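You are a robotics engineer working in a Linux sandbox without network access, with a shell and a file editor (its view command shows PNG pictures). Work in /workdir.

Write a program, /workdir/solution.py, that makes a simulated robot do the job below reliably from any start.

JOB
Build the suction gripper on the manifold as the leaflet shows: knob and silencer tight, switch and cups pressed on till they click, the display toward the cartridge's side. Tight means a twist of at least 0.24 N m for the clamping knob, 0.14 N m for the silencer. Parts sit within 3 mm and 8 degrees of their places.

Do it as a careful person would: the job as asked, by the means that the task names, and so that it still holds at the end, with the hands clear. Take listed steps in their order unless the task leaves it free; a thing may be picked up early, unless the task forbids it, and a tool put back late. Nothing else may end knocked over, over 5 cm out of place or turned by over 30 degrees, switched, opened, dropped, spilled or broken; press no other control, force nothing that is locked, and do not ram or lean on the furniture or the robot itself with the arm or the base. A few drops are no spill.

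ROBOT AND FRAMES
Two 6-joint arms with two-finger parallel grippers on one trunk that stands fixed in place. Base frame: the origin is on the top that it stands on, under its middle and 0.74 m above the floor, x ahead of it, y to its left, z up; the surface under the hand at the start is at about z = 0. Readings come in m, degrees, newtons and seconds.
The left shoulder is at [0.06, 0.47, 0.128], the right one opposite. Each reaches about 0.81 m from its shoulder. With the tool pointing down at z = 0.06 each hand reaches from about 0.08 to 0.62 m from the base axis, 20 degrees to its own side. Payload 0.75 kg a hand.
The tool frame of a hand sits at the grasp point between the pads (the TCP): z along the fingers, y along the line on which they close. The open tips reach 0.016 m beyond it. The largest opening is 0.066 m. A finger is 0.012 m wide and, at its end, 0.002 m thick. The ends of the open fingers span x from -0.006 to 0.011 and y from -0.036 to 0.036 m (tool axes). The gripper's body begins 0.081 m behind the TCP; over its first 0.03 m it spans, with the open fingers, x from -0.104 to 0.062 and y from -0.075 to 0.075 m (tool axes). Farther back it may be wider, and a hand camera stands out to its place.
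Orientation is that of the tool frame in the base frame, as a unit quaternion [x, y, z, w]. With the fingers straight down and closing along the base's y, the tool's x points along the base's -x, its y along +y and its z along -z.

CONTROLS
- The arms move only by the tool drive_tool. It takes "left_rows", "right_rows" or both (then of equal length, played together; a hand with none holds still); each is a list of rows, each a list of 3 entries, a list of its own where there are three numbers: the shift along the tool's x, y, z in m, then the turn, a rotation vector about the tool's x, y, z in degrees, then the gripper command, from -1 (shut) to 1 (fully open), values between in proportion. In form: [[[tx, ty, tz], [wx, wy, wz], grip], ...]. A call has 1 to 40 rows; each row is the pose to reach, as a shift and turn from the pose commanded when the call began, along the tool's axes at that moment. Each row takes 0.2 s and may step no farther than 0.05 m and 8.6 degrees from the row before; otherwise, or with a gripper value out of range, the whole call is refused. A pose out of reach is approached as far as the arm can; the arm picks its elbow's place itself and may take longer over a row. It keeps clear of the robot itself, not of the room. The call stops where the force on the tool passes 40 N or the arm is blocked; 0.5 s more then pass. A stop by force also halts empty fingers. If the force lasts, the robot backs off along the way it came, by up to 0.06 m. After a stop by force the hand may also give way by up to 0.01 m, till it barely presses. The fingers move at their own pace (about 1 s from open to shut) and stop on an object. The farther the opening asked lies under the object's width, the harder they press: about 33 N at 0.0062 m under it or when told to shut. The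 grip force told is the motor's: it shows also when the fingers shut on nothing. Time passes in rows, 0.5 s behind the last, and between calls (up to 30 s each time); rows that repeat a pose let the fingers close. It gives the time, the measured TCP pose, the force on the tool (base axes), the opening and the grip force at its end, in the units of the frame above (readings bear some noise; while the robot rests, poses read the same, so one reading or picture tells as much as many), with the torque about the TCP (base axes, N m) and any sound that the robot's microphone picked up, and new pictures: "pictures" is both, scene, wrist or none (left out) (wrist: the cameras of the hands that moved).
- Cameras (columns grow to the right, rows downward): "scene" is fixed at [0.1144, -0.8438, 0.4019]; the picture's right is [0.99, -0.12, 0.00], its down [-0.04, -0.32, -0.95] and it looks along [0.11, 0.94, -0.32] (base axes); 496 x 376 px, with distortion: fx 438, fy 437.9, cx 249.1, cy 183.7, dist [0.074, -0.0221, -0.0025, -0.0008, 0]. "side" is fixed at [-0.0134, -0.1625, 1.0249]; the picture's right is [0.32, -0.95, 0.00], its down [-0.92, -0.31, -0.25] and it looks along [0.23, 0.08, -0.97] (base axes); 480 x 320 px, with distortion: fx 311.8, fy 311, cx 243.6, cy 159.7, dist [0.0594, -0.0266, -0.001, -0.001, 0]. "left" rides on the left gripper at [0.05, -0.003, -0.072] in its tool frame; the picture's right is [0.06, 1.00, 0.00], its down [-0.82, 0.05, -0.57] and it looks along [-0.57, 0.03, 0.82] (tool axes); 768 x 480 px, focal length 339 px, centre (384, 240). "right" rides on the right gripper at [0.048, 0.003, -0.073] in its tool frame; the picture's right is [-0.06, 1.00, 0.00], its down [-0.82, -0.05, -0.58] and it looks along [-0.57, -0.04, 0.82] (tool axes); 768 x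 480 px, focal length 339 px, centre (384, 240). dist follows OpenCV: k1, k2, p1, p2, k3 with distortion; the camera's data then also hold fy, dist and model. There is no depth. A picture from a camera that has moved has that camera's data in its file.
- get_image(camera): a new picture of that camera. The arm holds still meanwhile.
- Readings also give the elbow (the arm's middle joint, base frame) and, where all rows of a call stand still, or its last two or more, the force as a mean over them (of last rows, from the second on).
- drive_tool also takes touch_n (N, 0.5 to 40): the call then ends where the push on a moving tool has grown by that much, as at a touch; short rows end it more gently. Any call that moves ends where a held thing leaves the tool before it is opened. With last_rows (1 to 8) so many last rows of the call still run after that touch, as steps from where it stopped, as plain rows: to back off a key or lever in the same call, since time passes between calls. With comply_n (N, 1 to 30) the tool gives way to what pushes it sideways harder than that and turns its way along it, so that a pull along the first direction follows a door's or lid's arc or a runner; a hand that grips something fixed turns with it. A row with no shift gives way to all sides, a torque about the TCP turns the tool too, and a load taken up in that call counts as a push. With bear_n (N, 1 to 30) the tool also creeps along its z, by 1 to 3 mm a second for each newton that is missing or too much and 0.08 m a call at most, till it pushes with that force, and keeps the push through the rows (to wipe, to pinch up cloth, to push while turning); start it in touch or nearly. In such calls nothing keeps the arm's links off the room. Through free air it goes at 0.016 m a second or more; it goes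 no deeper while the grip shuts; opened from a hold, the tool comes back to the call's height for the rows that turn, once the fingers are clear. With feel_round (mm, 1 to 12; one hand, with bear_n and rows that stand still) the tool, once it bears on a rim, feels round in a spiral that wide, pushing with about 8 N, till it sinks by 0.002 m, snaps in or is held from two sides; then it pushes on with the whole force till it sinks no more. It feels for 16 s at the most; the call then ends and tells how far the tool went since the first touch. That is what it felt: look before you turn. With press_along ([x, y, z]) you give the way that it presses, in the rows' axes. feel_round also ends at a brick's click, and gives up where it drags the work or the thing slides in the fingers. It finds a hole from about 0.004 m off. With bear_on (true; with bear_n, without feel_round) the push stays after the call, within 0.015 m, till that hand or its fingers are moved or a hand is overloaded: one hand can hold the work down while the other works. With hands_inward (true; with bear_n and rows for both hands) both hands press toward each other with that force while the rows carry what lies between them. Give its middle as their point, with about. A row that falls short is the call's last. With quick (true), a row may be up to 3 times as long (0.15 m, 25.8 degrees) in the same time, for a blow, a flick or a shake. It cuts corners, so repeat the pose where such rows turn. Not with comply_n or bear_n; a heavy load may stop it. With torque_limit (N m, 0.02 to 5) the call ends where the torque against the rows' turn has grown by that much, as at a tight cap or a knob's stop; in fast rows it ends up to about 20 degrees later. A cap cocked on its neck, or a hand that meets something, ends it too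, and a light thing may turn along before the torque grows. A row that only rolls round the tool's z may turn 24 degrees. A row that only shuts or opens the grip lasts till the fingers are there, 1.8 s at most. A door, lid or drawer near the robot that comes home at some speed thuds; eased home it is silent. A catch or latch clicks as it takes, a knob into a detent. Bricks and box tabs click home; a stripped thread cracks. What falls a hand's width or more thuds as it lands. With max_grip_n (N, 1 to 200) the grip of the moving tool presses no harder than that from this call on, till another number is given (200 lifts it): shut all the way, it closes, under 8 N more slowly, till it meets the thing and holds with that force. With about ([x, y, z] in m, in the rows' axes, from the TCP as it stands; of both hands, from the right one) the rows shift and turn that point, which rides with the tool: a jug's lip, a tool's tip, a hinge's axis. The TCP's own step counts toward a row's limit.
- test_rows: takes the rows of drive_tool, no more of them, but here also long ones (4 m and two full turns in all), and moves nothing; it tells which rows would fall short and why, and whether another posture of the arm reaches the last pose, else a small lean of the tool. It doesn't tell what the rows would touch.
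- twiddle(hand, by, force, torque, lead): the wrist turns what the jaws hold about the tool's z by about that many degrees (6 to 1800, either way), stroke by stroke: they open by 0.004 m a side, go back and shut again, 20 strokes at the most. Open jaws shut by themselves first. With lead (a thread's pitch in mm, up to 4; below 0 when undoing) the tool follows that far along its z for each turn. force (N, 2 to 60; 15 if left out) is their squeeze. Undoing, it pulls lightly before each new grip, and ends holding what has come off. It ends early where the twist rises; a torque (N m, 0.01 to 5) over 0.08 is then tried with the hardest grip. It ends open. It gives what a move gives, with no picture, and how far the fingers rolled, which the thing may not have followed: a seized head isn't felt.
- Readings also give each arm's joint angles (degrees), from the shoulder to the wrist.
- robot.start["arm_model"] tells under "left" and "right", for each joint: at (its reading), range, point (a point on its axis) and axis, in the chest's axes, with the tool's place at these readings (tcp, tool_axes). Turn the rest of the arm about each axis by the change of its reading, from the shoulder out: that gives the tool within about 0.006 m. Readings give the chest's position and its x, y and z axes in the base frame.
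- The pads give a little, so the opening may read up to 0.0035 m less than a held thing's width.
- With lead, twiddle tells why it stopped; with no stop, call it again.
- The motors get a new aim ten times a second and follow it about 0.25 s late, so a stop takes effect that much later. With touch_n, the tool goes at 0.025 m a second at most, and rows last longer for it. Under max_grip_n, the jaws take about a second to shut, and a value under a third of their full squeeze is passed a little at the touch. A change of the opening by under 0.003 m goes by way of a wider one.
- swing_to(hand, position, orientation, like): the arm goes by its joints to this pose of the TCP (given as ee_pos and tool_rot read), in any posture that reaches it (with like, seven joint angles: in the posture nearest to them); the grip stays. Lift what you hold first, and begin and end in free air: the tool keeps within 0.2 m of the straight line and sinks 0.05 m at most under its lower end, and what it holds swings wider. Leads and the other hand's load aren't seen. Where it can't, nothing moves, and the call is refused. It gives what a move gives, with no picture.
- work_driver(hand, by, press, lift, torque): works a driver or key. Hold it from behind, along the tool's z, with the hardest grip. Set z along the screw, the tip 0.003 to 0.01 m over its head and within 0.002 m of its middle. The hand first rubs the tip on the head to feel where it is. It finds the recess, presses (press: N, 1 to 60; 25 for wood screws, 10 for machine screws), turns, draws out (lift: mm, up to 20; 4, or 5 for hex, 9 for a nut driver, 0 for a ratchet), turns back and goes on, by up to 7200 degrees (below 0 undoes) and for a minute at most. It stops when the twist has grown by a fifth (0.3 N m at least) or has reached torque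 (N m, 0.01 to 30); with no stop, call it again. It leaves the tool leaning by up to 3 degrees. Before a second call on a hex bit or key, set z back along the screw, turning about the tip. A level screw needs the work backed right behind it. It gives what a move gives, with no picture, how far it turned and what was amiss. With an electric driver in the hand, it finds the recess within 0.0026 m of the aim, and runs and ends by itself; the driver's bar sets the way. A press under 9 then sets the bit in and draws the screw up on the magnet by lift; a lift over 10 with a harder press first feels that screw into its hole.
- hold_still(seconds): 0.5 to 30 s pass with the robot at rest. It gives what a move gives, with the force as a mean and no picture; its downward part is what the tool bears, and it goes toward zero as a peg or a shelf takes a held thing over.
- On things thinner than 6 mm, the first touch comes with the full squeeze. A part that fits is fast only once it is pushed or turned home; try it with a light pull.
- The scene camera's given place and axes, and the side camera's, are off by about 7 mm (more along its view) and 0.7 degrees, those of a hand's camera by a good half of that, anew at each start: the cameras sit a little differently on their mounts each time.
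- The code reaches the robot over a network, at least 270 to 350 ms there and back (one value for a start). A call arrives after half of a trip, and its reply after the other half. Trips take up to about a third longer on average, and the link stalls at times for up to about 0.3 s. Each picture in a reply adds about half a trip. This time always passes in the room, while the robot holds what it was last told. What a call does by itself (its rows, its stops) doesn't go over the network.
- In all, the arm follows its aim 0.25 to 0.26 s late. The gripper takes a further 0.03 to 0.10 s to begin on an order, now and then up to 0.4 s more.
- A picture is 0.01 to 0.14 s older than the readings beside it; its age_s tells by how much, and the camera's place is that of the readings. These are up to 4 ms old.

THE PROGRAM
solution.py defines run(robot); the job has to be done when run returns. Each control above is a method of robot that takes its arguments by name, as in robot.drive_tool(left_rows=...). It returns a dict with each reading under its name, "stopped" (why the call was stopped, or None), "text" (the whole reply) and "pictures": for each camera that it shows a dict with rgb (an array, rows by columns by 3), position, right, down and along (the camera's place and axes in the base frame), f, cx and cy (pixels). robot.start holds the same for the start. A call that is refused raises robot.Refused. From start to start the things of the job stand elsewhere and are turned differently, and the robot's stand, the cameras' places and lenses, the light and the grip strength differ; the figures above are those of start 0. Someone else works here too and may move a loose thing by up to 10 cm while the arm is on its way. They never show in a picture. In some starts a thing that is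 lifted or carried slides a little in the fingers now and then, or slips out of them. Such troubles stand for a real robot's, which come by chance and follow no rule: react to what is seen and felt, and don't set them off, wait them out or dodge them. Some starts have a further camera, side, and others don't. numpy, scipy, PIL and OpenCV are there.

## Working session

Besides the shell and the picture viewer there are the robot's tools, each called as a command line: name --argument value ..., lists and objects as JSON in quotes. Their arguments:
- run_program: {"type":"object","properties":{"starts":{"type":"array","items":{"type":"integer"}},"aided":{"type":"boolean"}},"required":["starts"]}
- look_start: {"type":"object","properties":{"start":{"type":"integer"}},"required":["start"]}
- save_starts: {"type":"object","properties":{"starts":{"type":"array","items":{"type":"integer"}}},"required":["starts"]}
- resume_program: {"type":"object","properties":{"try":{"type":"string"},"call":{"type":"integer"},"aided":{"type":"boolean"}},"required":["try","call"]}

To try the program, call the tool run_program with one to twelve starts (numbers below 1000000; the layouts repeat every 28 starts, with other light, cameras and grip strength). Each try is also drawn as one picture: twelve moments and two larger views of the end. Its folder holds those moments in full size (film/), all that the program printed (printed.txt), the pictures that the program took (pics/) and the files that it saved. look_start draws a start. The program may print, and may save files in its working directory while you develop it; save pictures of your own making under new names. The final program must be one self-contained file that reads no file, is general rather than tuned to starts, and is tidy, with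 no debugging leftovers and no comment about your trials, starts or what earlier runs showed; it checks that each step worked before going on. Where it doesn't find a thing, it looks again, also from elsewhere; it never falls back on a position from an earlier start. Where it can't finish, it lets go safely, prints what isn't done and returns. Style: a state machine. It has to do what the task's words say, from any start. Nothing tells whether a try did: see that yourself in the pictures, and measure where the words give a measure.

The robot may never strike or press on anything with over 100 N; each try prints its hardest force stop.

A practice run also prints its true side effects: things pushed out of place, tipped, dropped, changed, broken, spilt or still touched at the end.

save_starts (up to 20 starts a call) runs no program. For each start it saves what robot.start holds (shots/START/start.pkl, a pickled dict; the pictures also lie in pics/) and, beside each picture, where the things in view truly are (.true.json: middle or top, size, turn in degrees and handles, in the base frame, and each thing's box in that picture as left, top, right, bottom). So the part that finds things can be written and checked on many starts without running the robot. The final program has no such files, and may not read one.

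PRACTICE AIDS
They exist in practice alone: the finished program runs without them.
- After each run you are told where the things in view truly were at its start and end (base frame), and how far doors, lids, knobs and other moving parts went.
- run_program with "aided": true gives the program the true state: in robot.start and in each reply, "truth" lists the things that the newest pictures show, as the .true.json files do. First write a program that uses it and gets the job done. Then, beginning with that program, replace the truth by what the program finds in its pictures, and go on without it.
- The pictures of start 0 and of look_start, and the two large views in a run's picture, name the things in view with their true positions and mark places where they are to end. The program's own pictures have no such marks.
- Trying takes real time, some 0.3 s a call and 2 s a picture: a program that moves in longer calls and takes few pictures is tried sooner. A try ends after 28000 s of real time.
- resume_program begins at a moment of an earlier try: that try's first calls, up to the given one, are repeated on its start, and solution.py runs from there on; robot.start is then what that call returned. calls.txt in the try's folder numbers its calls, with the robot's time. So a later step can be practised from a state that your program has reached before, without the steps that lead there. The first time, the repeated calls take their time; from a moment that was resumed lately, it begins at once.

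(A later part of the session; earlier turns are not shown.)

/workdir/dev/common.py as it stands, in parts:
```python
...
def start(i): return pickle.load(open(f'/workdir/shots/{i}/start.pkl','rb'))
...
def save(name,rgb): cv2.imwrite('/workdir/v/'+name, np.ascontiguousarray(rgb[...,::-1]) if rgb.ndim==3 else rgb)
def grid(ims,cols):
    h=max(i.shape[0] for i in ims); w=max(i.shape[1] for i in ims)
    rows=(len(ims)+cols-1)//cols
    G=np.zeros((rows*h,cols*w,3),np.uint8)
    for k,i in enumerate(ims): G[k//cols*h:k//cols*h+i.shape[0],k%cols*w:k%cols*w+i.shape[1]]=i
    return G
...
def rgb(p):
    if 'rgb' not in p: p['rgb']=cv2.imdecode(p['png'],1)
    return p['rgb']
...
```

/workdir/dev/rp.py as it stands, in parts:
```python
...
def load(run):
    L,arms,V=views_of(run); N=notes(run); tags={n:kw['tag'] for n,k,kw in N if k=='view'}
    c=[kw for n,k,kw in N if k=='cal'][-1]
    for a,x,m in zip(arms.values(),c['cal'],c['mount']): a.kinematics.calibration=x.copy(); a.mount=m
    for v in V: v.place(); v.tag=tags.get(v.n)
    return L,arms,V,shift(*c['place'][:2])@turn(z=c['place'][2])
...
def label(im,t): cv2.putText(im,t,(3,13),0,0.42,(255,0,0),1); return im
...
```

View /workdir/v/a.png

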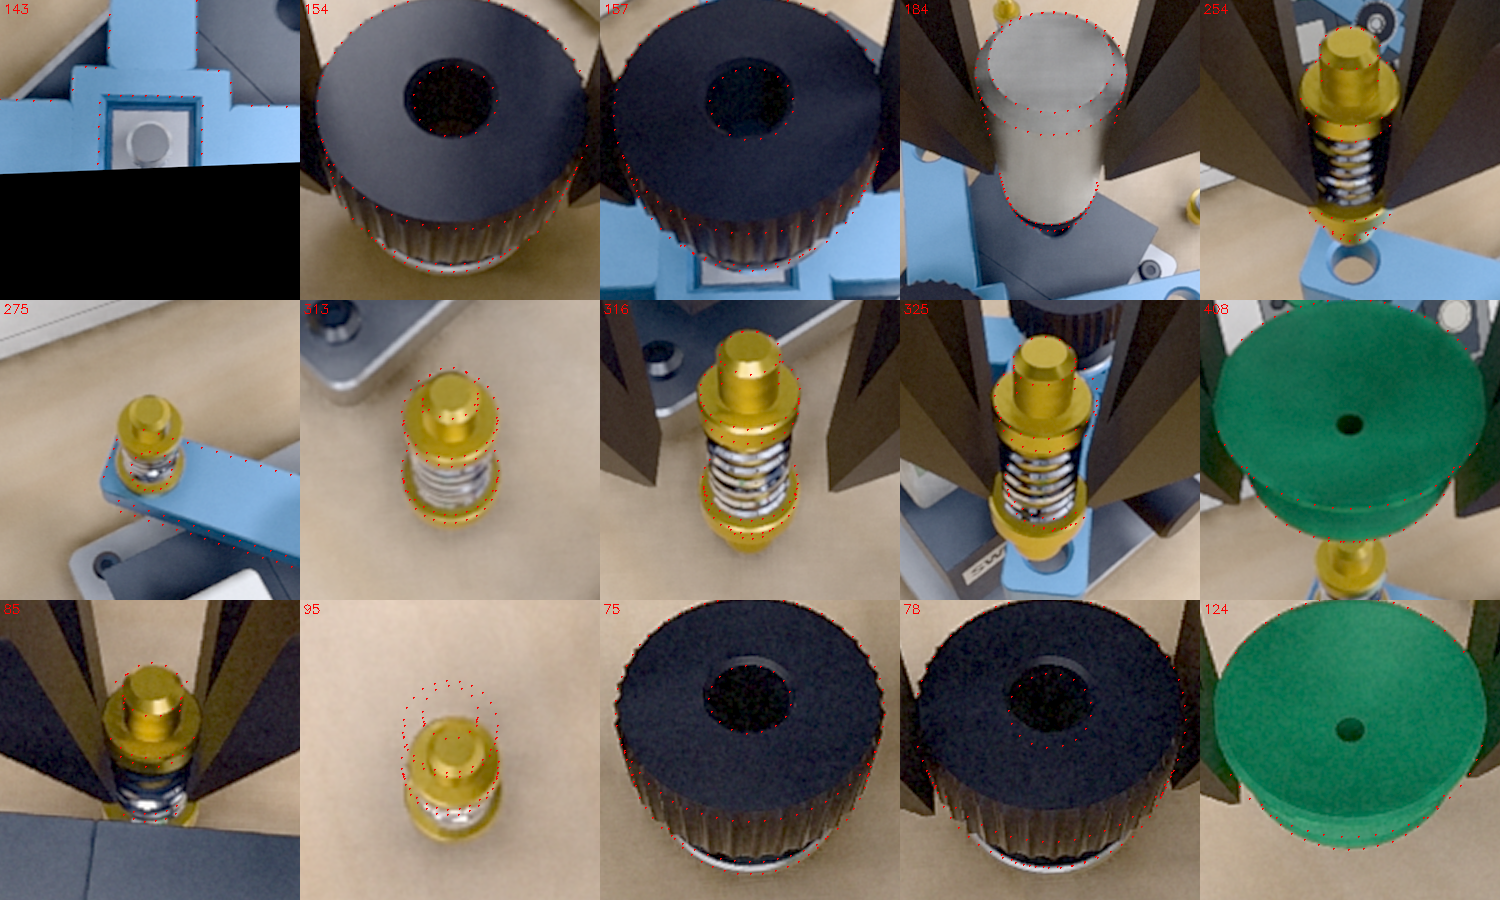

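```bash
cd /workdir
cd dev; cat > t10.py <<'EOF'
from rp import *
ims=[]
for i in range(28):
    st=start(i)
    for c in ('left','right'):
        im=st['pictures'][c]['rgb']; m=np.median(im[:160].reshape(-1,3),0); ims.append((m.sum(),label(cv2.resize(im,(192,120),interpolation=cv2.INTER_AREA),f'{i}{c[0]} {m.astype(int)}')))
ims.sort(key=lambda x:x[0]); save('a.png',grid([i for _,i in ims],8))
for run in ('008_start19','008_start10','009_start18'):
    L,arms,V,M=load(run); print(run,[tuple(np.median(v.rgb[:160].reshape(-1,3),0).astype(int).tolist()) for v in V[:48:3]])
EOF
python3 t10.py
```

```text
008_start19 [(254, 251, 206), (255, 254, 206), (252, 231, 185), (252, 226, 190), (254, 254, 221), (254, 245, 197), (255, 254, 202), (253, 241, 201), (254, 254, 205), (254, 254, 212), (239, 202, 163), (208, 177, 150), (213, 179, 142), (125, 120, 115), (201, 169, 135), (216, 184, 146)]
008_start10 [(165, 139, 114), (184, 154, 129), (171, 144, 117), (158, 132, 110), (165, 139, 111), (168, 146, 116), (181, 153, 127), (211, 180, 153), (203, 170, 139), (186, 157, 134), (203, 158, 121), (195, 160, 128), (172, 135, 102), (176, 138, 108), (164, 129, 101), (206, 163, 129)]
009_start18 [(194, 172, 155), (188, 162, 136), (197, 172, 150), (152, 141, 132), (176, 152, 128), (182, 170, 151), (201, 176, 148), (197, 172, 150), (180, 158, 129), (146, 125, 108), (173, 154, 133), (188, 163, 138), (54, 53, 65), (154, 131, 107), (179, 162, 152), (69, 112, 149)]
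```

View /workdir/v/a.png

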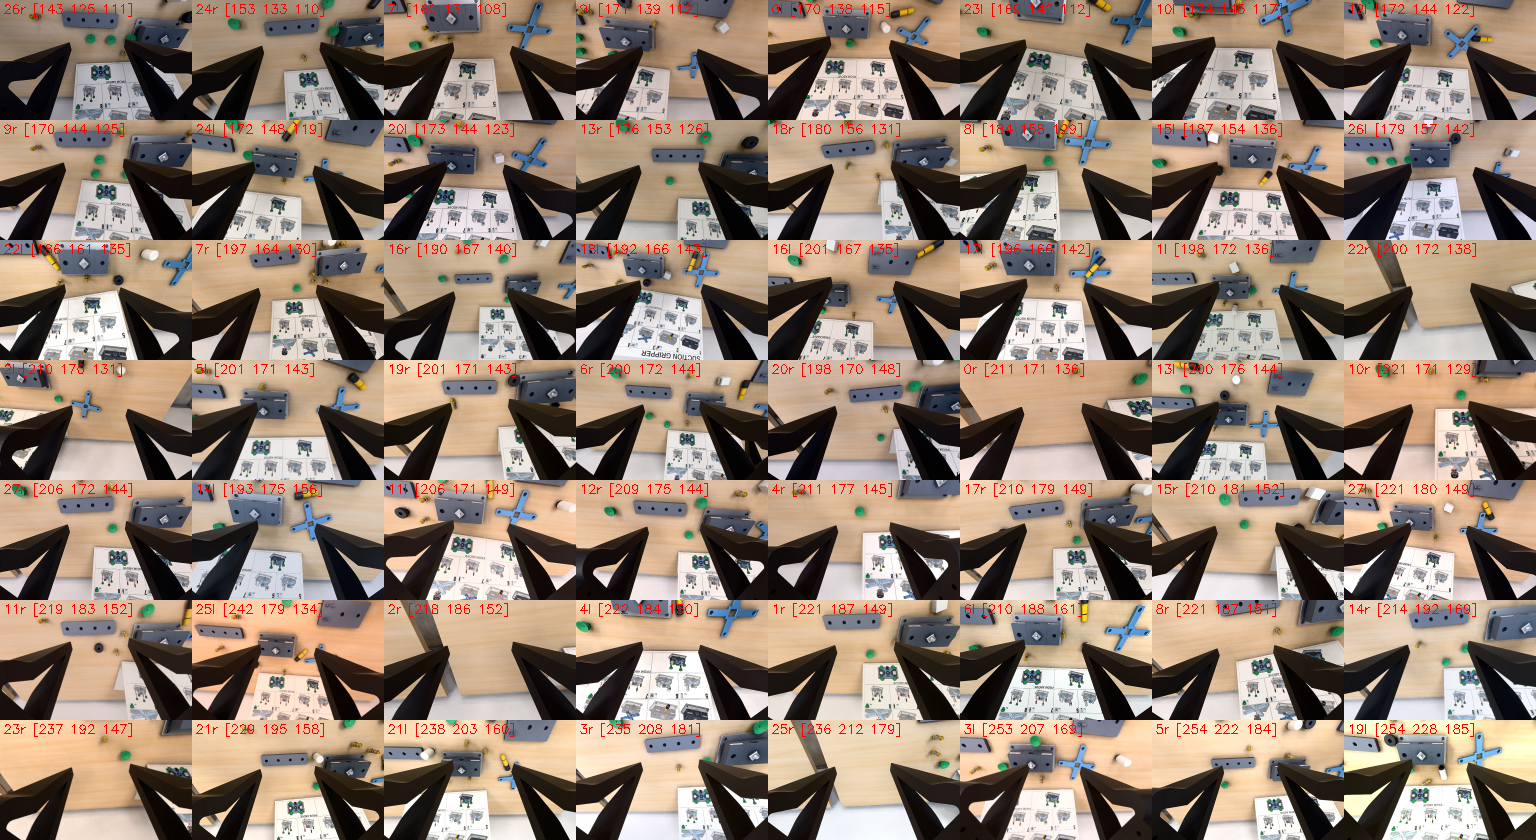

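```bash
cd /workdir && wc -l src/* dev/*.py && ls runs
```

```text
    13 src/p0_head.py
    73 src/p1_geom.py
   233 src/p2_shapes.py
   123 src/p3_kin.py
   268 src/p4_view.py
   169 src/p5_arm.py
    73 src/p6_scene.py
   167 src/p7_plan.py
   302 src/p8_job.py
    17 dev/a3.py
    30 dev/ba0.py
    11 dev/build.py
    65 dev/common.py
    13 dev/e1.py
    21 dev/e2.py
    45 dev/e3.py
    47 dev/e4.py
    41 dev/ef.py
    49 dev/fing.py
    16 dev/fr.py
    57 dev/harness.py
    37 dev/kin.py
    21 dev/kin2.py
    76 dev/mf.py
    59 dev/prof.py
    59 dev/rp.py
  1499 dev/sol.py
    16 dev/t1.py
     9 dev/t10.py
     5 dev/t2.py
     8 dev/t3.py
    17 dev/t4.py
    15 dev/t5.py
    14 dev/t6.py
    15 dev/t7.py
    11 dev/t8.py
    12 dev/t9.py
    75 dev/x_lib.py
  3781 total
003_start1
004_start0
005_start11
005_start23
005_start7
006_start7
006_start8
007_start10
007_start19
007_start5
008_start10
008_start16
008_start18
008_start19
008_start2
008_start5
009_start12
009_start18
009_start8
```

```bash
cd /workdir && cat src/p0_head.py src/p1_geom.py src/p2_shapes.py src/p3_kin.py
```

```text
"""Builds the suction gripper on its manifold, in the order of the leaflet.

The hand cameras survey the table. Pictures of the manifold and of the fingers calibrate
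both arms. A state machine then takes each part through: look, plan, pick, carry, mount,
check. Lengths are in mm, angles in degrees, and poses are 4 x 4 matrices.
"""
import itertools
import re

import cv2
import numpy as np
from scipy.spatial import ConvexHull
from scipy.spatial.transform import Rotation
# ---------------------------------------------------------------- geometry

X_AXIS, Y_AXIS, Z_AXIS = np.eye(3)


def shift(x=0.0, y=0.0, z=0.0):
    pose = np.eye(4)
    pose[:3, 3] = x, y, z
    return pose


def turn(x=0.0, y=0.0, z=0.0):
    """The rotation by a rotation vector."""
    pose = np.eye(4)
    pose[:3, :3] = cv2.Rodrigues(np.radians([x, y, z]))[0]
    return pose


def from_twist(twist):
    return shift(*twist[:3]) @ turn(*twist[3:])


def to_twist(pose):
    return np.r_[pose[:3, 3], Rotation.from_matrix(pose[:3, :3]).as_rotvec(degrees=True)]


def turned_about(pose, point, rotation):
    """The pose after a rotation, given in base axes, about a point."""
    return shift(*point) @ turn(*rotation) @ shift(*-np.asarray(point)) @ pose


def inverse(pose):
    return np.linalg.inv(pose)


def apply(pose, points):
    return np.asarray(points, float) @ pose[:3, :3].T + pose[:3, 3]


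def length(vectors):
    return np.linalg.norm(vectors, axis=-1)


def unit(vectors):
    return vectors / (length(vectors)[..., None] + 1e-12)


def bearing(vector):
    return np.degrees(np.arctan2(vector[..., 1], vector[..., 0]))


def heading(angle):
    angle = np.radians(angle)
    return np.stack([np.cos(angle), np.sin(angle), 0 * angle], -1)


def wrap(angle, period=360.0):
    return (angle + period / 2) % period - period / 2


def rotation_between(a, b):
    """The shortest rotation vector that takes direction a to direction b."""
    axis = np.cross(a, b)
    return unit(axis) * np.degrees(np.arctan2(length(axis), np.dot(a, b)))


def angle_between(a, b):
    return np.degrees(np.arctan2(length(np.cross(a, b)), np.sum(a * b, -1)))


def tool_pose(point, yaw, pitch=0.0):
    """Fingers down at a point, the camera facing along yaw, the tips swung ahead by pitch."""
    return shift(*point) @ turn(z=yaw) @ turn(y=180 - pitch)
# ---------------------------------------------------------------- shapes

WOOD, GREEN, BLUE, YELLOW, WHITE, DARK, OTHER = range(7)


class Piece:
    """A convex piece of a shape, in one colour."""

    def __init__(self, corners, colour=OTHER):
        self.corners = np.array(corners, float)
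        self.colour = colour
        self.planes = np.unique(ConvexHull(self.corners).equations.round(5), axis=0)
        self.middle = (self.corners.min(0) + self.corners.max(0)) / 2
        self.radius = length(self.corners - self.middle).max()

    def distance(self, points):
        return (points @ self.planes[:, :3].T + self.planes[:, 3]).max(-1)

    def hides(self, eye, points, margin):
        """Which of the points the piece, grown by the margin, hides from the eye."""
        at_eye = self.planes[:, :3] @ eye + self.planes[:, 3] - margin
        rate = (points - eye) @ self.planes[:, :3].T + 1e-9
        cut = -at_eye / rate
        enters = np.where(rate < 0, cut, 0.0).max(1)
        leaves = np.where(rate > 0, cut, 1.0).min(1)
        return np.maximum(enters, 0.0) < np.minimum(leaves, 1.0)


def box(x, y, z, colour=OTHER, pose=np.eye(4)):
    return Piece(apply(pose, list(itertools.product(x, y, z))), colour)


def cone(z0, z1, r0, r1, colour=OTHER, pose=np.eye(4)):
    ring = heading(np.arange(16) * 22.5)
    return Piece(apply(pose, np.r_[ring * r0 + Z_AXIS * z0, ring * r1 + Z_AXIS * z1]), colour)


def line_edges(a, b, step=3.0, sense=0):
    """Edge samples: rows of point, tangent and sense (1: brighter outside, -1: darker, 0: any)."""
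    a, b = np.array(a, float), np.array(b, float)
    count = max(1, round(length(b - a) / step))
    share = (np.arange(count)[:, None] + 0.7) / (count + 0.4)
    return np.c_[a + (b - a) * share, np.tile(np.r_[unit(b - a), sense], (count, 1))]


def loop_edges(corners, step=3.0, sense=0):
    pairs = zip(corners, np.roll(corners, -1, 0))
    return np.concatenate([line_edges(a, b, step, sense) for a, b in pairs])


def rectangle_edges(x, y, z, step=3.0, sense=0):
    corners = [(x[0], y[0], z), (x[1], y[0], z), (x[1], y[1], z), (x[0], y[1], z)]
    return loop_edges(corners, step, sense)


def ring_edges(radius, z, step=2.0, sense=0):
    count = round(2 * np.pi * radius / step)
    angles = np.arange(count) * 360 / count
    return np.c_[heading(angles) * radius + Z_AXIS * z, heading(angles + 90), [sense] * count]


def moved_edges(pose, edges):
    return np.c_[apply(pose, edges[:, :3]), edges[:, 3:6] @ pose[:3, :3].T, edges[:, 6]]


class Shape:
    """Convex pieces, the edges that show in pictures, and turned sections around z."""

    def __init__(self, pieces=(), edges=(), sections=()):
        self.sections = sections
        self.pieces = list(pieces) + [cone(*section) for section in sections]
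        self.edges = np.concatenate([np.zeros((0, 7)), *edges])
        self.corners = np.concatenate([piece.corners for piece in self.pieces])
        self.middle = (self.corners.min(0) + self.corners.max(0)) / 2
        self.radius = length(self.corners - self.middle).max()

    def distance(self, points):
        return np.min([piece.distance(points) for piece in self.pieces], 0)

    def hides(self, eye, points, margin):
        return np.any([piece.hides(eye, points, margin) for piece in self.pieces], 0)

    def edges_from(self, eye):
        """The edges and the outlines of the turned sections that can be seen from the eye."""
        edges = [self.edges]
        for z0, z1, r0, r1, colour in self.sections:
            cosine = (r0 + (r1 - r0) * (eye[2] - z0) / (z1 - z0)) / (length(eye[:2]) + 1e-9)
            if abs(cosine) < 1 and colour != OTHER:
                for sign in (1, -1):
                    out = heading(bearing(eye) + sign * np.degrees(np.arccos(cosine)))
                    edges.append(line_edges(out * r0 + Z_AXIS * z0, out * r1 + Z_AXIS * z1, 2.5))
        edges = np.concatenate(edges)
        return edges[~self.hides(eye, edges[:, :3], -0.15)]


def manifold_shape():
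    """Origin on the table under the stud; the cartridge's bore opens toward -x."""
    front = shift(x=-32) @ turn(z=-90) @ turn(x=90)
    pieces = [box((-32, 32), (-70, 70), (20, TOP), DARK), box((-50, 50), (-78, 78), (0, 9)),
              box((-10, 10), (-10, 10), (TOP, TOP + 7.7), pose=turn(z=45)),
              cone(TOP + 7.7, TOP + 19, 4.5, 4.5)]
    edges = [rectangle_edges((-32, 32), (-70, 70), TOP), ring_edges(4.5, TOP + 19, 3),
             moved_edges(turn(z=45), rectangle_edges((-10.15, 10.15), (-10.15, 10.15),
                                                     TOP + 7.7, sense=-1)),
             moved_edges(shift(y=PORT), ring_edges(5.65, TOP, sense=1)),
             moved_edges(shift(y=-PORT), ring_edges(6.65, TOP, sense=1))]
    for span in ((-66.3, -33.9), (33.9, 66.3)):
        edges.append(moved_edges(front, rectangle_edges(span, (TOP - 16.85, TOP - 7.05), 0, 3, -1)))
    return Shape(pieces, edges)


def cross_shape():
    pieces, edges = [], [rectangle_edges((-11.5, 11.5), (-11.5, 11.5), 12)]
    for quarter in range(4):
        pose = turn(z=90 * quarter)
        pieces += [box((18, 79), (-10, 10), (0, 11.3), BLUE, pose),
                   box((11.5, 18), (-18, 18), (0, 11.3), BLUE, pose)]
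        arm = [moved_edges(shift(x=HOLE), ring_edges(5.2, 11.2, sense=1))]
        for z in (0.1, 11.3):
            arm.append(line_edges((79, -7, z), (79, 7, z)))
            for sign in (1, -1):
                arm += [line_edges((20, 10 * sign, z), (76, 10 * sign, z), 4),
                        line_edges((18, 11 * sign, z), (18, 17 * sign, z))]
        edges.append(moved_edges(pose, np.concatenate(arm)))
    return Shape(pieces, edges)


def switch_shape():
    """The display faces -x."""
    x, y, z = (-13.8, 13.8), (-11.8, 11.8), (9, 42.8)
    edges = [rectangle_edges(x, y, level, 2.5) for level in z] + [ring_edges(5, 0.7)]
    edges += [line_edges((a, b, z[0]), (a, b, z[1]), 2.5) for a in x for b in y]
    return Shape([box(x, y, z, WHITE)], edges, [(0, z[0], 5, 5, YELLOW)])


def turned_shape(sections, rims):
    return Shape(edges=[ring_edges(*rim) for rim in rims], sections=sections)


def finger_shape(sign):
    """A finger in the tool frame, for an opening of zero."""
    blade = [(8, 0, 16.2), (8, 1.8, 16.2), (-1.6, 0, 16), (-1.6, 1.8, 16), (19.5, 5.3, -38),
             (19, 26, -38), (-21, 5.3, -38), (-21, 24, -38)]
    root = itertools.product((-30, 26.5), (5.3, 28), (-39, -81))
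    return Shape([Piece(np.array(list(corners)) * (1, sign, 1), DARK) for corners in (blade, root)])


TOP, PORT, HOLE, BORE = 58.0, 53.0, 68.0, 39.3
MANIFOLD = manifold_shape()
FINGERS = {sign: finger_shape(sign) for sign in (1, -1)}


# ---------------------------------------------------------------- parts


class Kind:
    """A kind of part. Its origin is the middle of the end that goes in first; z leads out.

    seats:  where such parts belong, in the manifold's frame
    depth:  how far a part travels from the first touch to its seat
    pinch:  the point that the fingers take between them
    sides:  from which headings the hand may take it, with the width there
    spins:  the turns about z that make no difference
    rests:  the tilts and rolls in which it can rest on the table, the usual one first
    lean:   the pitch of the hand against the part that suits best
    """

    def __init__(self, name, shape, seats, depth, pinch, sides, rests, spins=range(0, 360, 15),
                 lean=10.0, force=0.0, torque=0.0, clicks=False):
        self.name, self.shape, self.seats, self.depth = name, shape, seats, depth
        self.force, self.torque, self.clicks = force, torque, clicks
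        self.pinch = np.array(pinch, float)
        self.spins = np.array([turn(z=spin) for spin in spins])
        self.rests = [self.resting(*rest) for rest in rests]
        grasps = [(yaw, pitch, inset, width) for yaw, width in sides.items()
                  for pitch in np.arange(-180, 180, 7.5) for inset in (8, 4)]
        self.grasps = np.array([tool_pose(pinch, yaw, pitch) @ shift(0 if torque else -2, 0, inset - 16)
                                for yaw, pitch, inset, _ in grasps])
        yaws, self.pitches, insets, self.widths = np.array(grasps).T
        self.grasp_costs = (8 - insets) / 8
        self.mount_costs = ((self.pitches - lean) / 25) ** 2 + (yaws != 0) * 0.5
        if torque:
            self.mount_costs = np.where(self.pitches == 0, 0.0, np.inf)

    def resting(self, tilt, roll=0.0):
        pose = turn(y=tilt) @ turn(z=roll) @ shift(*-self.shape.middle)
        return shift(z=-apply(pose, self.shape.corners)[:, 2].min()) @ pose


HOLES = [shift(*heading(angle) * HOLE + Z_AXIS * (TOP + 12)) for angle in (45, -45, 135, -135)]
CARTRIDGE = Kind(
    "cartridge",
    turned_shape([(0, 1.6, 6.2, 8.1, YELLOW), (1.6, 50, 8.1, 8.1, YELLOW),
                  (50, 74.4, 11, 11, DARK), (74.4, 76, 11, 9.5, DARK)],
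                 [(6.2, 0), (11, 50), (9.5, 76)]),
    [shift(18, 0, BORE) @ turn(y=-90)], depth=50, pinch=(0, 0, 63), sides={0: 22},
    rests=[(86.6,), (180,)], lean=-65, force=12)
CROSS = Kind(
    "cross plate", cross_shape(), [shift(z=TOP) @ turn(z=45)], depth=8, pinch=(30, 0, 7.5),
    sides={0: 20}, rests=[(0,)], spins=range(0, 360, 90), lean=15, force=6)
KNOB = Kind(
    "knob",
    turned_shape([(0, 1.7, 15.3, 15.3, OTHER), (1.7, 14.2, 10, 10, DARK), (14.2, 28, 18, 18, DARK)],
                 [(15.3, 1.7), (18, 14.2), (18, 28), (5.5, 28)]),
    [shift(z=TOP + 12)], depth=7, pinch=(0, 0, 22), sides={0: 36},
    rests=[(0,), (85,), (180,)], force=5, torque=0.36)
SILENCER = Kind(
    "silencer",
    turned_shape([(0, 8, 5.6, 5.6, DARK), (8, 16, 12, 12, DARK), (16, 63.5, 12.5, 12.5, WHITE),
                  (63.5, 66, 12.5, 10, WHITE)],
                 [(5.6, 0.5), (12, 8), (12.5, 16), (12.5, 63.5), (10, 66)]),
    [shift(0, -PORT, TOP - 8)], depth=8, pinch=(0, 0, 46), sides={0: 25},
    rests=[(0,), (90,), (180,)], force=5, torque=0.22)
SWITCH = Kind(
    "switch", switch_shape(), [shift(0, PORT, TOP - 9)], depth=9, pinch=(0, 0, 27),
    sides={0: 24, 90: 28, 180: 24, 270: 28}, spins=[0],
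    rests=[(0,), (90,), (90, 90), (180,), (90, 180), (90, 270)], force=22, clicks=True)
PLUNGER = Kind(
    "plunger",
    turned_shape([(0, 10.5, 5, 5, YELLOW), (10.5, 15.6, 8.5, 8.5, YELLOW),
                  (15.6, 36.5, 7, 7, OTHER), (36.5, 40, 7.2, 7.2, YELLOW),
                  (40, 47.5, 4, 4, YELLOW), (47.5, 49, 4, 2.5, YELLOW)],
                 [(5, 1), (8.5, 10.5), (8.5, 15.6), (7.2, 36.5), (7.2, 40), (4, 47.5)]),
    [hole @ shift(z=-11) for hole in HOLES], depth=11, pinch=(0, 0, 28), sides={0: 14},
    rests=[(0,), (93,)], force=8)
CUP = Kind(
    "cup",
    turned_shape([(0, 9.8, 7.9, 7.9, GREEN), (9.8, 12.8, 7.9, 14.6, GREEN),
                  (12.8, 15.3, 14.6, 14.6, GREEN), (15.3, 20, 14.6, 9, GREEN),
                  (20, 25.3, 9, 17, GREEN)], [(7.9, 0), (14.6, 12.8), (17, 25.3)]),
    [hole @ shift(z=29) for hole in HOLES], depth=9, pinch=(0, 0, 19), sides={0: 34},
    rests=[(0,), (79,), (180,)], force=22, clicks=True)
KINDS = [CARTRIDGE, CROSS, KNOB, SILENCER, SWITCH, PLUNGER, CUP]
# ---------------------------------------------------------------- arm kinematics

MIRROR = {"left": -1.0, "right": 1.0}
UPPER_ARM, FOREARM, HAND, KINK = 305.9, 300.0, 199.7, 11.23
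OPEN, CLEAR = 66.0, 190.0
JOINT_LOW = np.array([-170, -95, 24, -100, 12, -165])
JOINT_HIGH = np.array([170, 67, 165, 100, 121, 165])


class Kinematics:
    """An arm's chain, and the calibration that leads from its readings to where it truly is.

    The calibration holds six joint offsets, the give of four joints under gravity, and the
    twist of the camera on its mount.
    """

    EXPECTED = np.r_[np.zeros(6), 0.06, 0.06, 0.5, 0.35, np.zeros(6)]
    SPREAD = np.r_[1, 1, 1, 3, 3, 3, 0.04, 0.08, 0.3, 0.2, 5, 4, 6, 0.35, 0.35, 0.35]

    def __init__(self, side, shoulder):
        self.sign, self.shoulder = MIRROR[side], shoulder
        self.calibration = self.EXPECTED.copy()

    def chain(self, joints):
        """A point on each joint's axis, the axes, and the tool's pose."""
        sign = self.sign
        waist = turn(z=sign * joints[0])
        fore = waist @ turn(y=joints[1] + joints[2])
        rolled = fore @ turn(z=sign * joints[3])
        tool = rolled @ turn(y=joints[4]) @ turn(z=sign * joints[5])
        elbow = self.shoulder + (waist @ turn(y=joints[1] + KINK))[:3, 2] * UPPER_ARM
        wrist = elbow + fore[:3, 2] * FOREARM
        tool[:3, 3] = wrist + tool[:3, 2] * HAND
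        axes = [sign * Z_AXIS, waist[:3, 1], waist[:3, 1], sign * fore[:3, 2], rolled[:3, 1],
                sign * tool[:3, 2]]
        return np.array([self.shoulder] * 2 + [elbow] + [wrist] * 3), np.array(axes), tool

    def forward(self, joints):
        return self.chain(joints)[2]

    def levers(self, joints, point):
        """How far a point of the tool moves for a degree of each joint."""
        points, axes, tool = self.chain(joints)
        return np.radians(np.cross(axes, apply(tool, point) - points))

    def solve(self, poses):
        """Joint angles for one pose or a stack of them; beyond reach the arm is straight."""
        wrist = poses[..., :3, 3] - poses[..., :3, 2] * HAND - self.shoulder
        span = length(wrist)
        cosine = (span ** 2 - UPPER_ARM ** 2 - FOREARM ** 2) / (2 * UPPER_ARM * FOREARM)
        bend = np.arccos(np.clip(cosine, -1, 1))
        upper = np.arccos(wrist[..., 2] / span) - np.arctan2(
            FOREARM * np.sin(bend), UPPER_ARM + FOREARM * np.cos(bend))
        azimuth, slope = bearing(wrist), (upper + bend)[..., None]
        along = heading(azimuth) * np.sin(slope) + Z_AXIS * np.cos(slope)
        across = heading(azimuth + 90)
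        local = np.stack([np.cross(across, along), across, along], -2) @ poses[..., :3, :3]
        return np.stack([
            self.sign * azimuth, np.degrees(upper) - KINK, np.degrees(bend) + KINK,
            self.sign * bearing(local[..., 2]),
            np.degrees(np.arccos(np.clip(local[..., 2, 2], -1, 1))),
            self.sign * np.degrees(np.arctan2(local[..., 2, 1], -local[..., 2, 0]))], -1)

    def gravity(self, joints):
        """The torque of the links' weight about each joint, in N m."""
        points, axes, tool = self.chain(joints)
        shoulder, elbow, wrist = points[1:4]
        links = [(0.79, 0.32 * shoulder + 0.68 * elbow, 2), (0.73, 0.37 * elbow + 0.63 * wrist, 3),
                 (0.72, wrist + tool[:3, 2] * 100 - tool[:3, 0] * 7, 6)]
        torque = np.zeros(6)
        for mass, centre, count in links:
            lever = (centre - points[:count]) * mass * 0.00981
            torque[:count] += lever[:, 0] * axes[:count, 1] - lever[:, 1] * axes[:count, 0]
        return torque

    def error(self, joints):
        """By how much the true joint angles exceed their readings."""
        return self.calibration[:6] + np.r_[0, self.calibration[6:10], 0] * self.gravity(joints)

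    def correction(self, joints):
        """What takes a pose read on the hand to the true one."""
        return self.forward(joints + self.error(joints)) @ inverse(self.forward(joints))

    def readings_for(self, pose):
        joints = self.solve(pose)
        return joints - self.error(joints - self.calibration[:6])

    def margin(self, poses):
        """How far the joint nearest to its limit is from it; below zero, out of reach."""
        joints = self.solve(poses) - self.calibration[:6] * (1, 1, 0, 1, 1, 1)
        wrist = poses[..., :2, 3] - poses[..., :2, 2] * HAND - self.shoulder[:2]
        return np.minimum(np.minimum(joints - JOINT_LOW, JOINT_HIGH - joints).min(-1),
                          (length(wrist) - 130) / 4)

    def within_reach(self, pose):
        """The pose, its tool leaned outward about the TCP as little as the arm needs."""
        axis = -heading(bearing(pose[:3, 3] - self.shoulder) + 90)
        leans = Rotation.from_rotvec(np.arange(0, 70, 0.25)[:, None] * axis, degrees=True)
        poses = np.tile(pose, (len(leans), 1, 1))
        poses[:, :3, :3] = leans.as_matrix() @ pose[:3, :3]
        joints = self.solve(poses)
        return poses[np.argmax((joints[:, 2] >= JOINT_LOW[2])
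                               & (joints[:, 4] - self.calibration[4] <= JOINT_HIGH[4]))]

    def sweep(self, start, end, arc):
        """Poses from start to end, straight or (arc 1) round the shoulder, the roll in range."""
        ends = np.array([start, end])
        offsets = ends[:, :3, 3] - self.shoulder
        azimuths, radii = bearing(offsets), length(offsets[:, :2])
        rolls = self.solve(ends)[:, 5]
        directions = np.array([turn(z=-a)[:3, :3] @ e[:3, 2] for a, e in zip(azimuths, ends)])
        count = int(max(length(offsets[1] - offsets[0]) / 20, abs(rolls[1] - rolls[0]) / 10,
                        angle_between(*directions) / 5)) + 1
        poses = []
        for share in np.arange(1, count) / count:
            mix = np.array([1 - share, share])
            offset = mix @ offsets
            offset[:2] += arc * (heading(mix @ azimuths)[:2] * (mix @ radii) - offset[:2])
            pose = (shift(*(self.shoulder + offset)) @ turn(z=bearing(offset))
                    @ turn(*rotation_between(-Z_AXIS, mix @ directions)) @ turn(y=180))
            pose = self.within_reach(pose)
            poses.append(pose @ turn(z=self.sign * (mix @ rolls - self.solve(pose)[5])))
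        return poses + [end]
```

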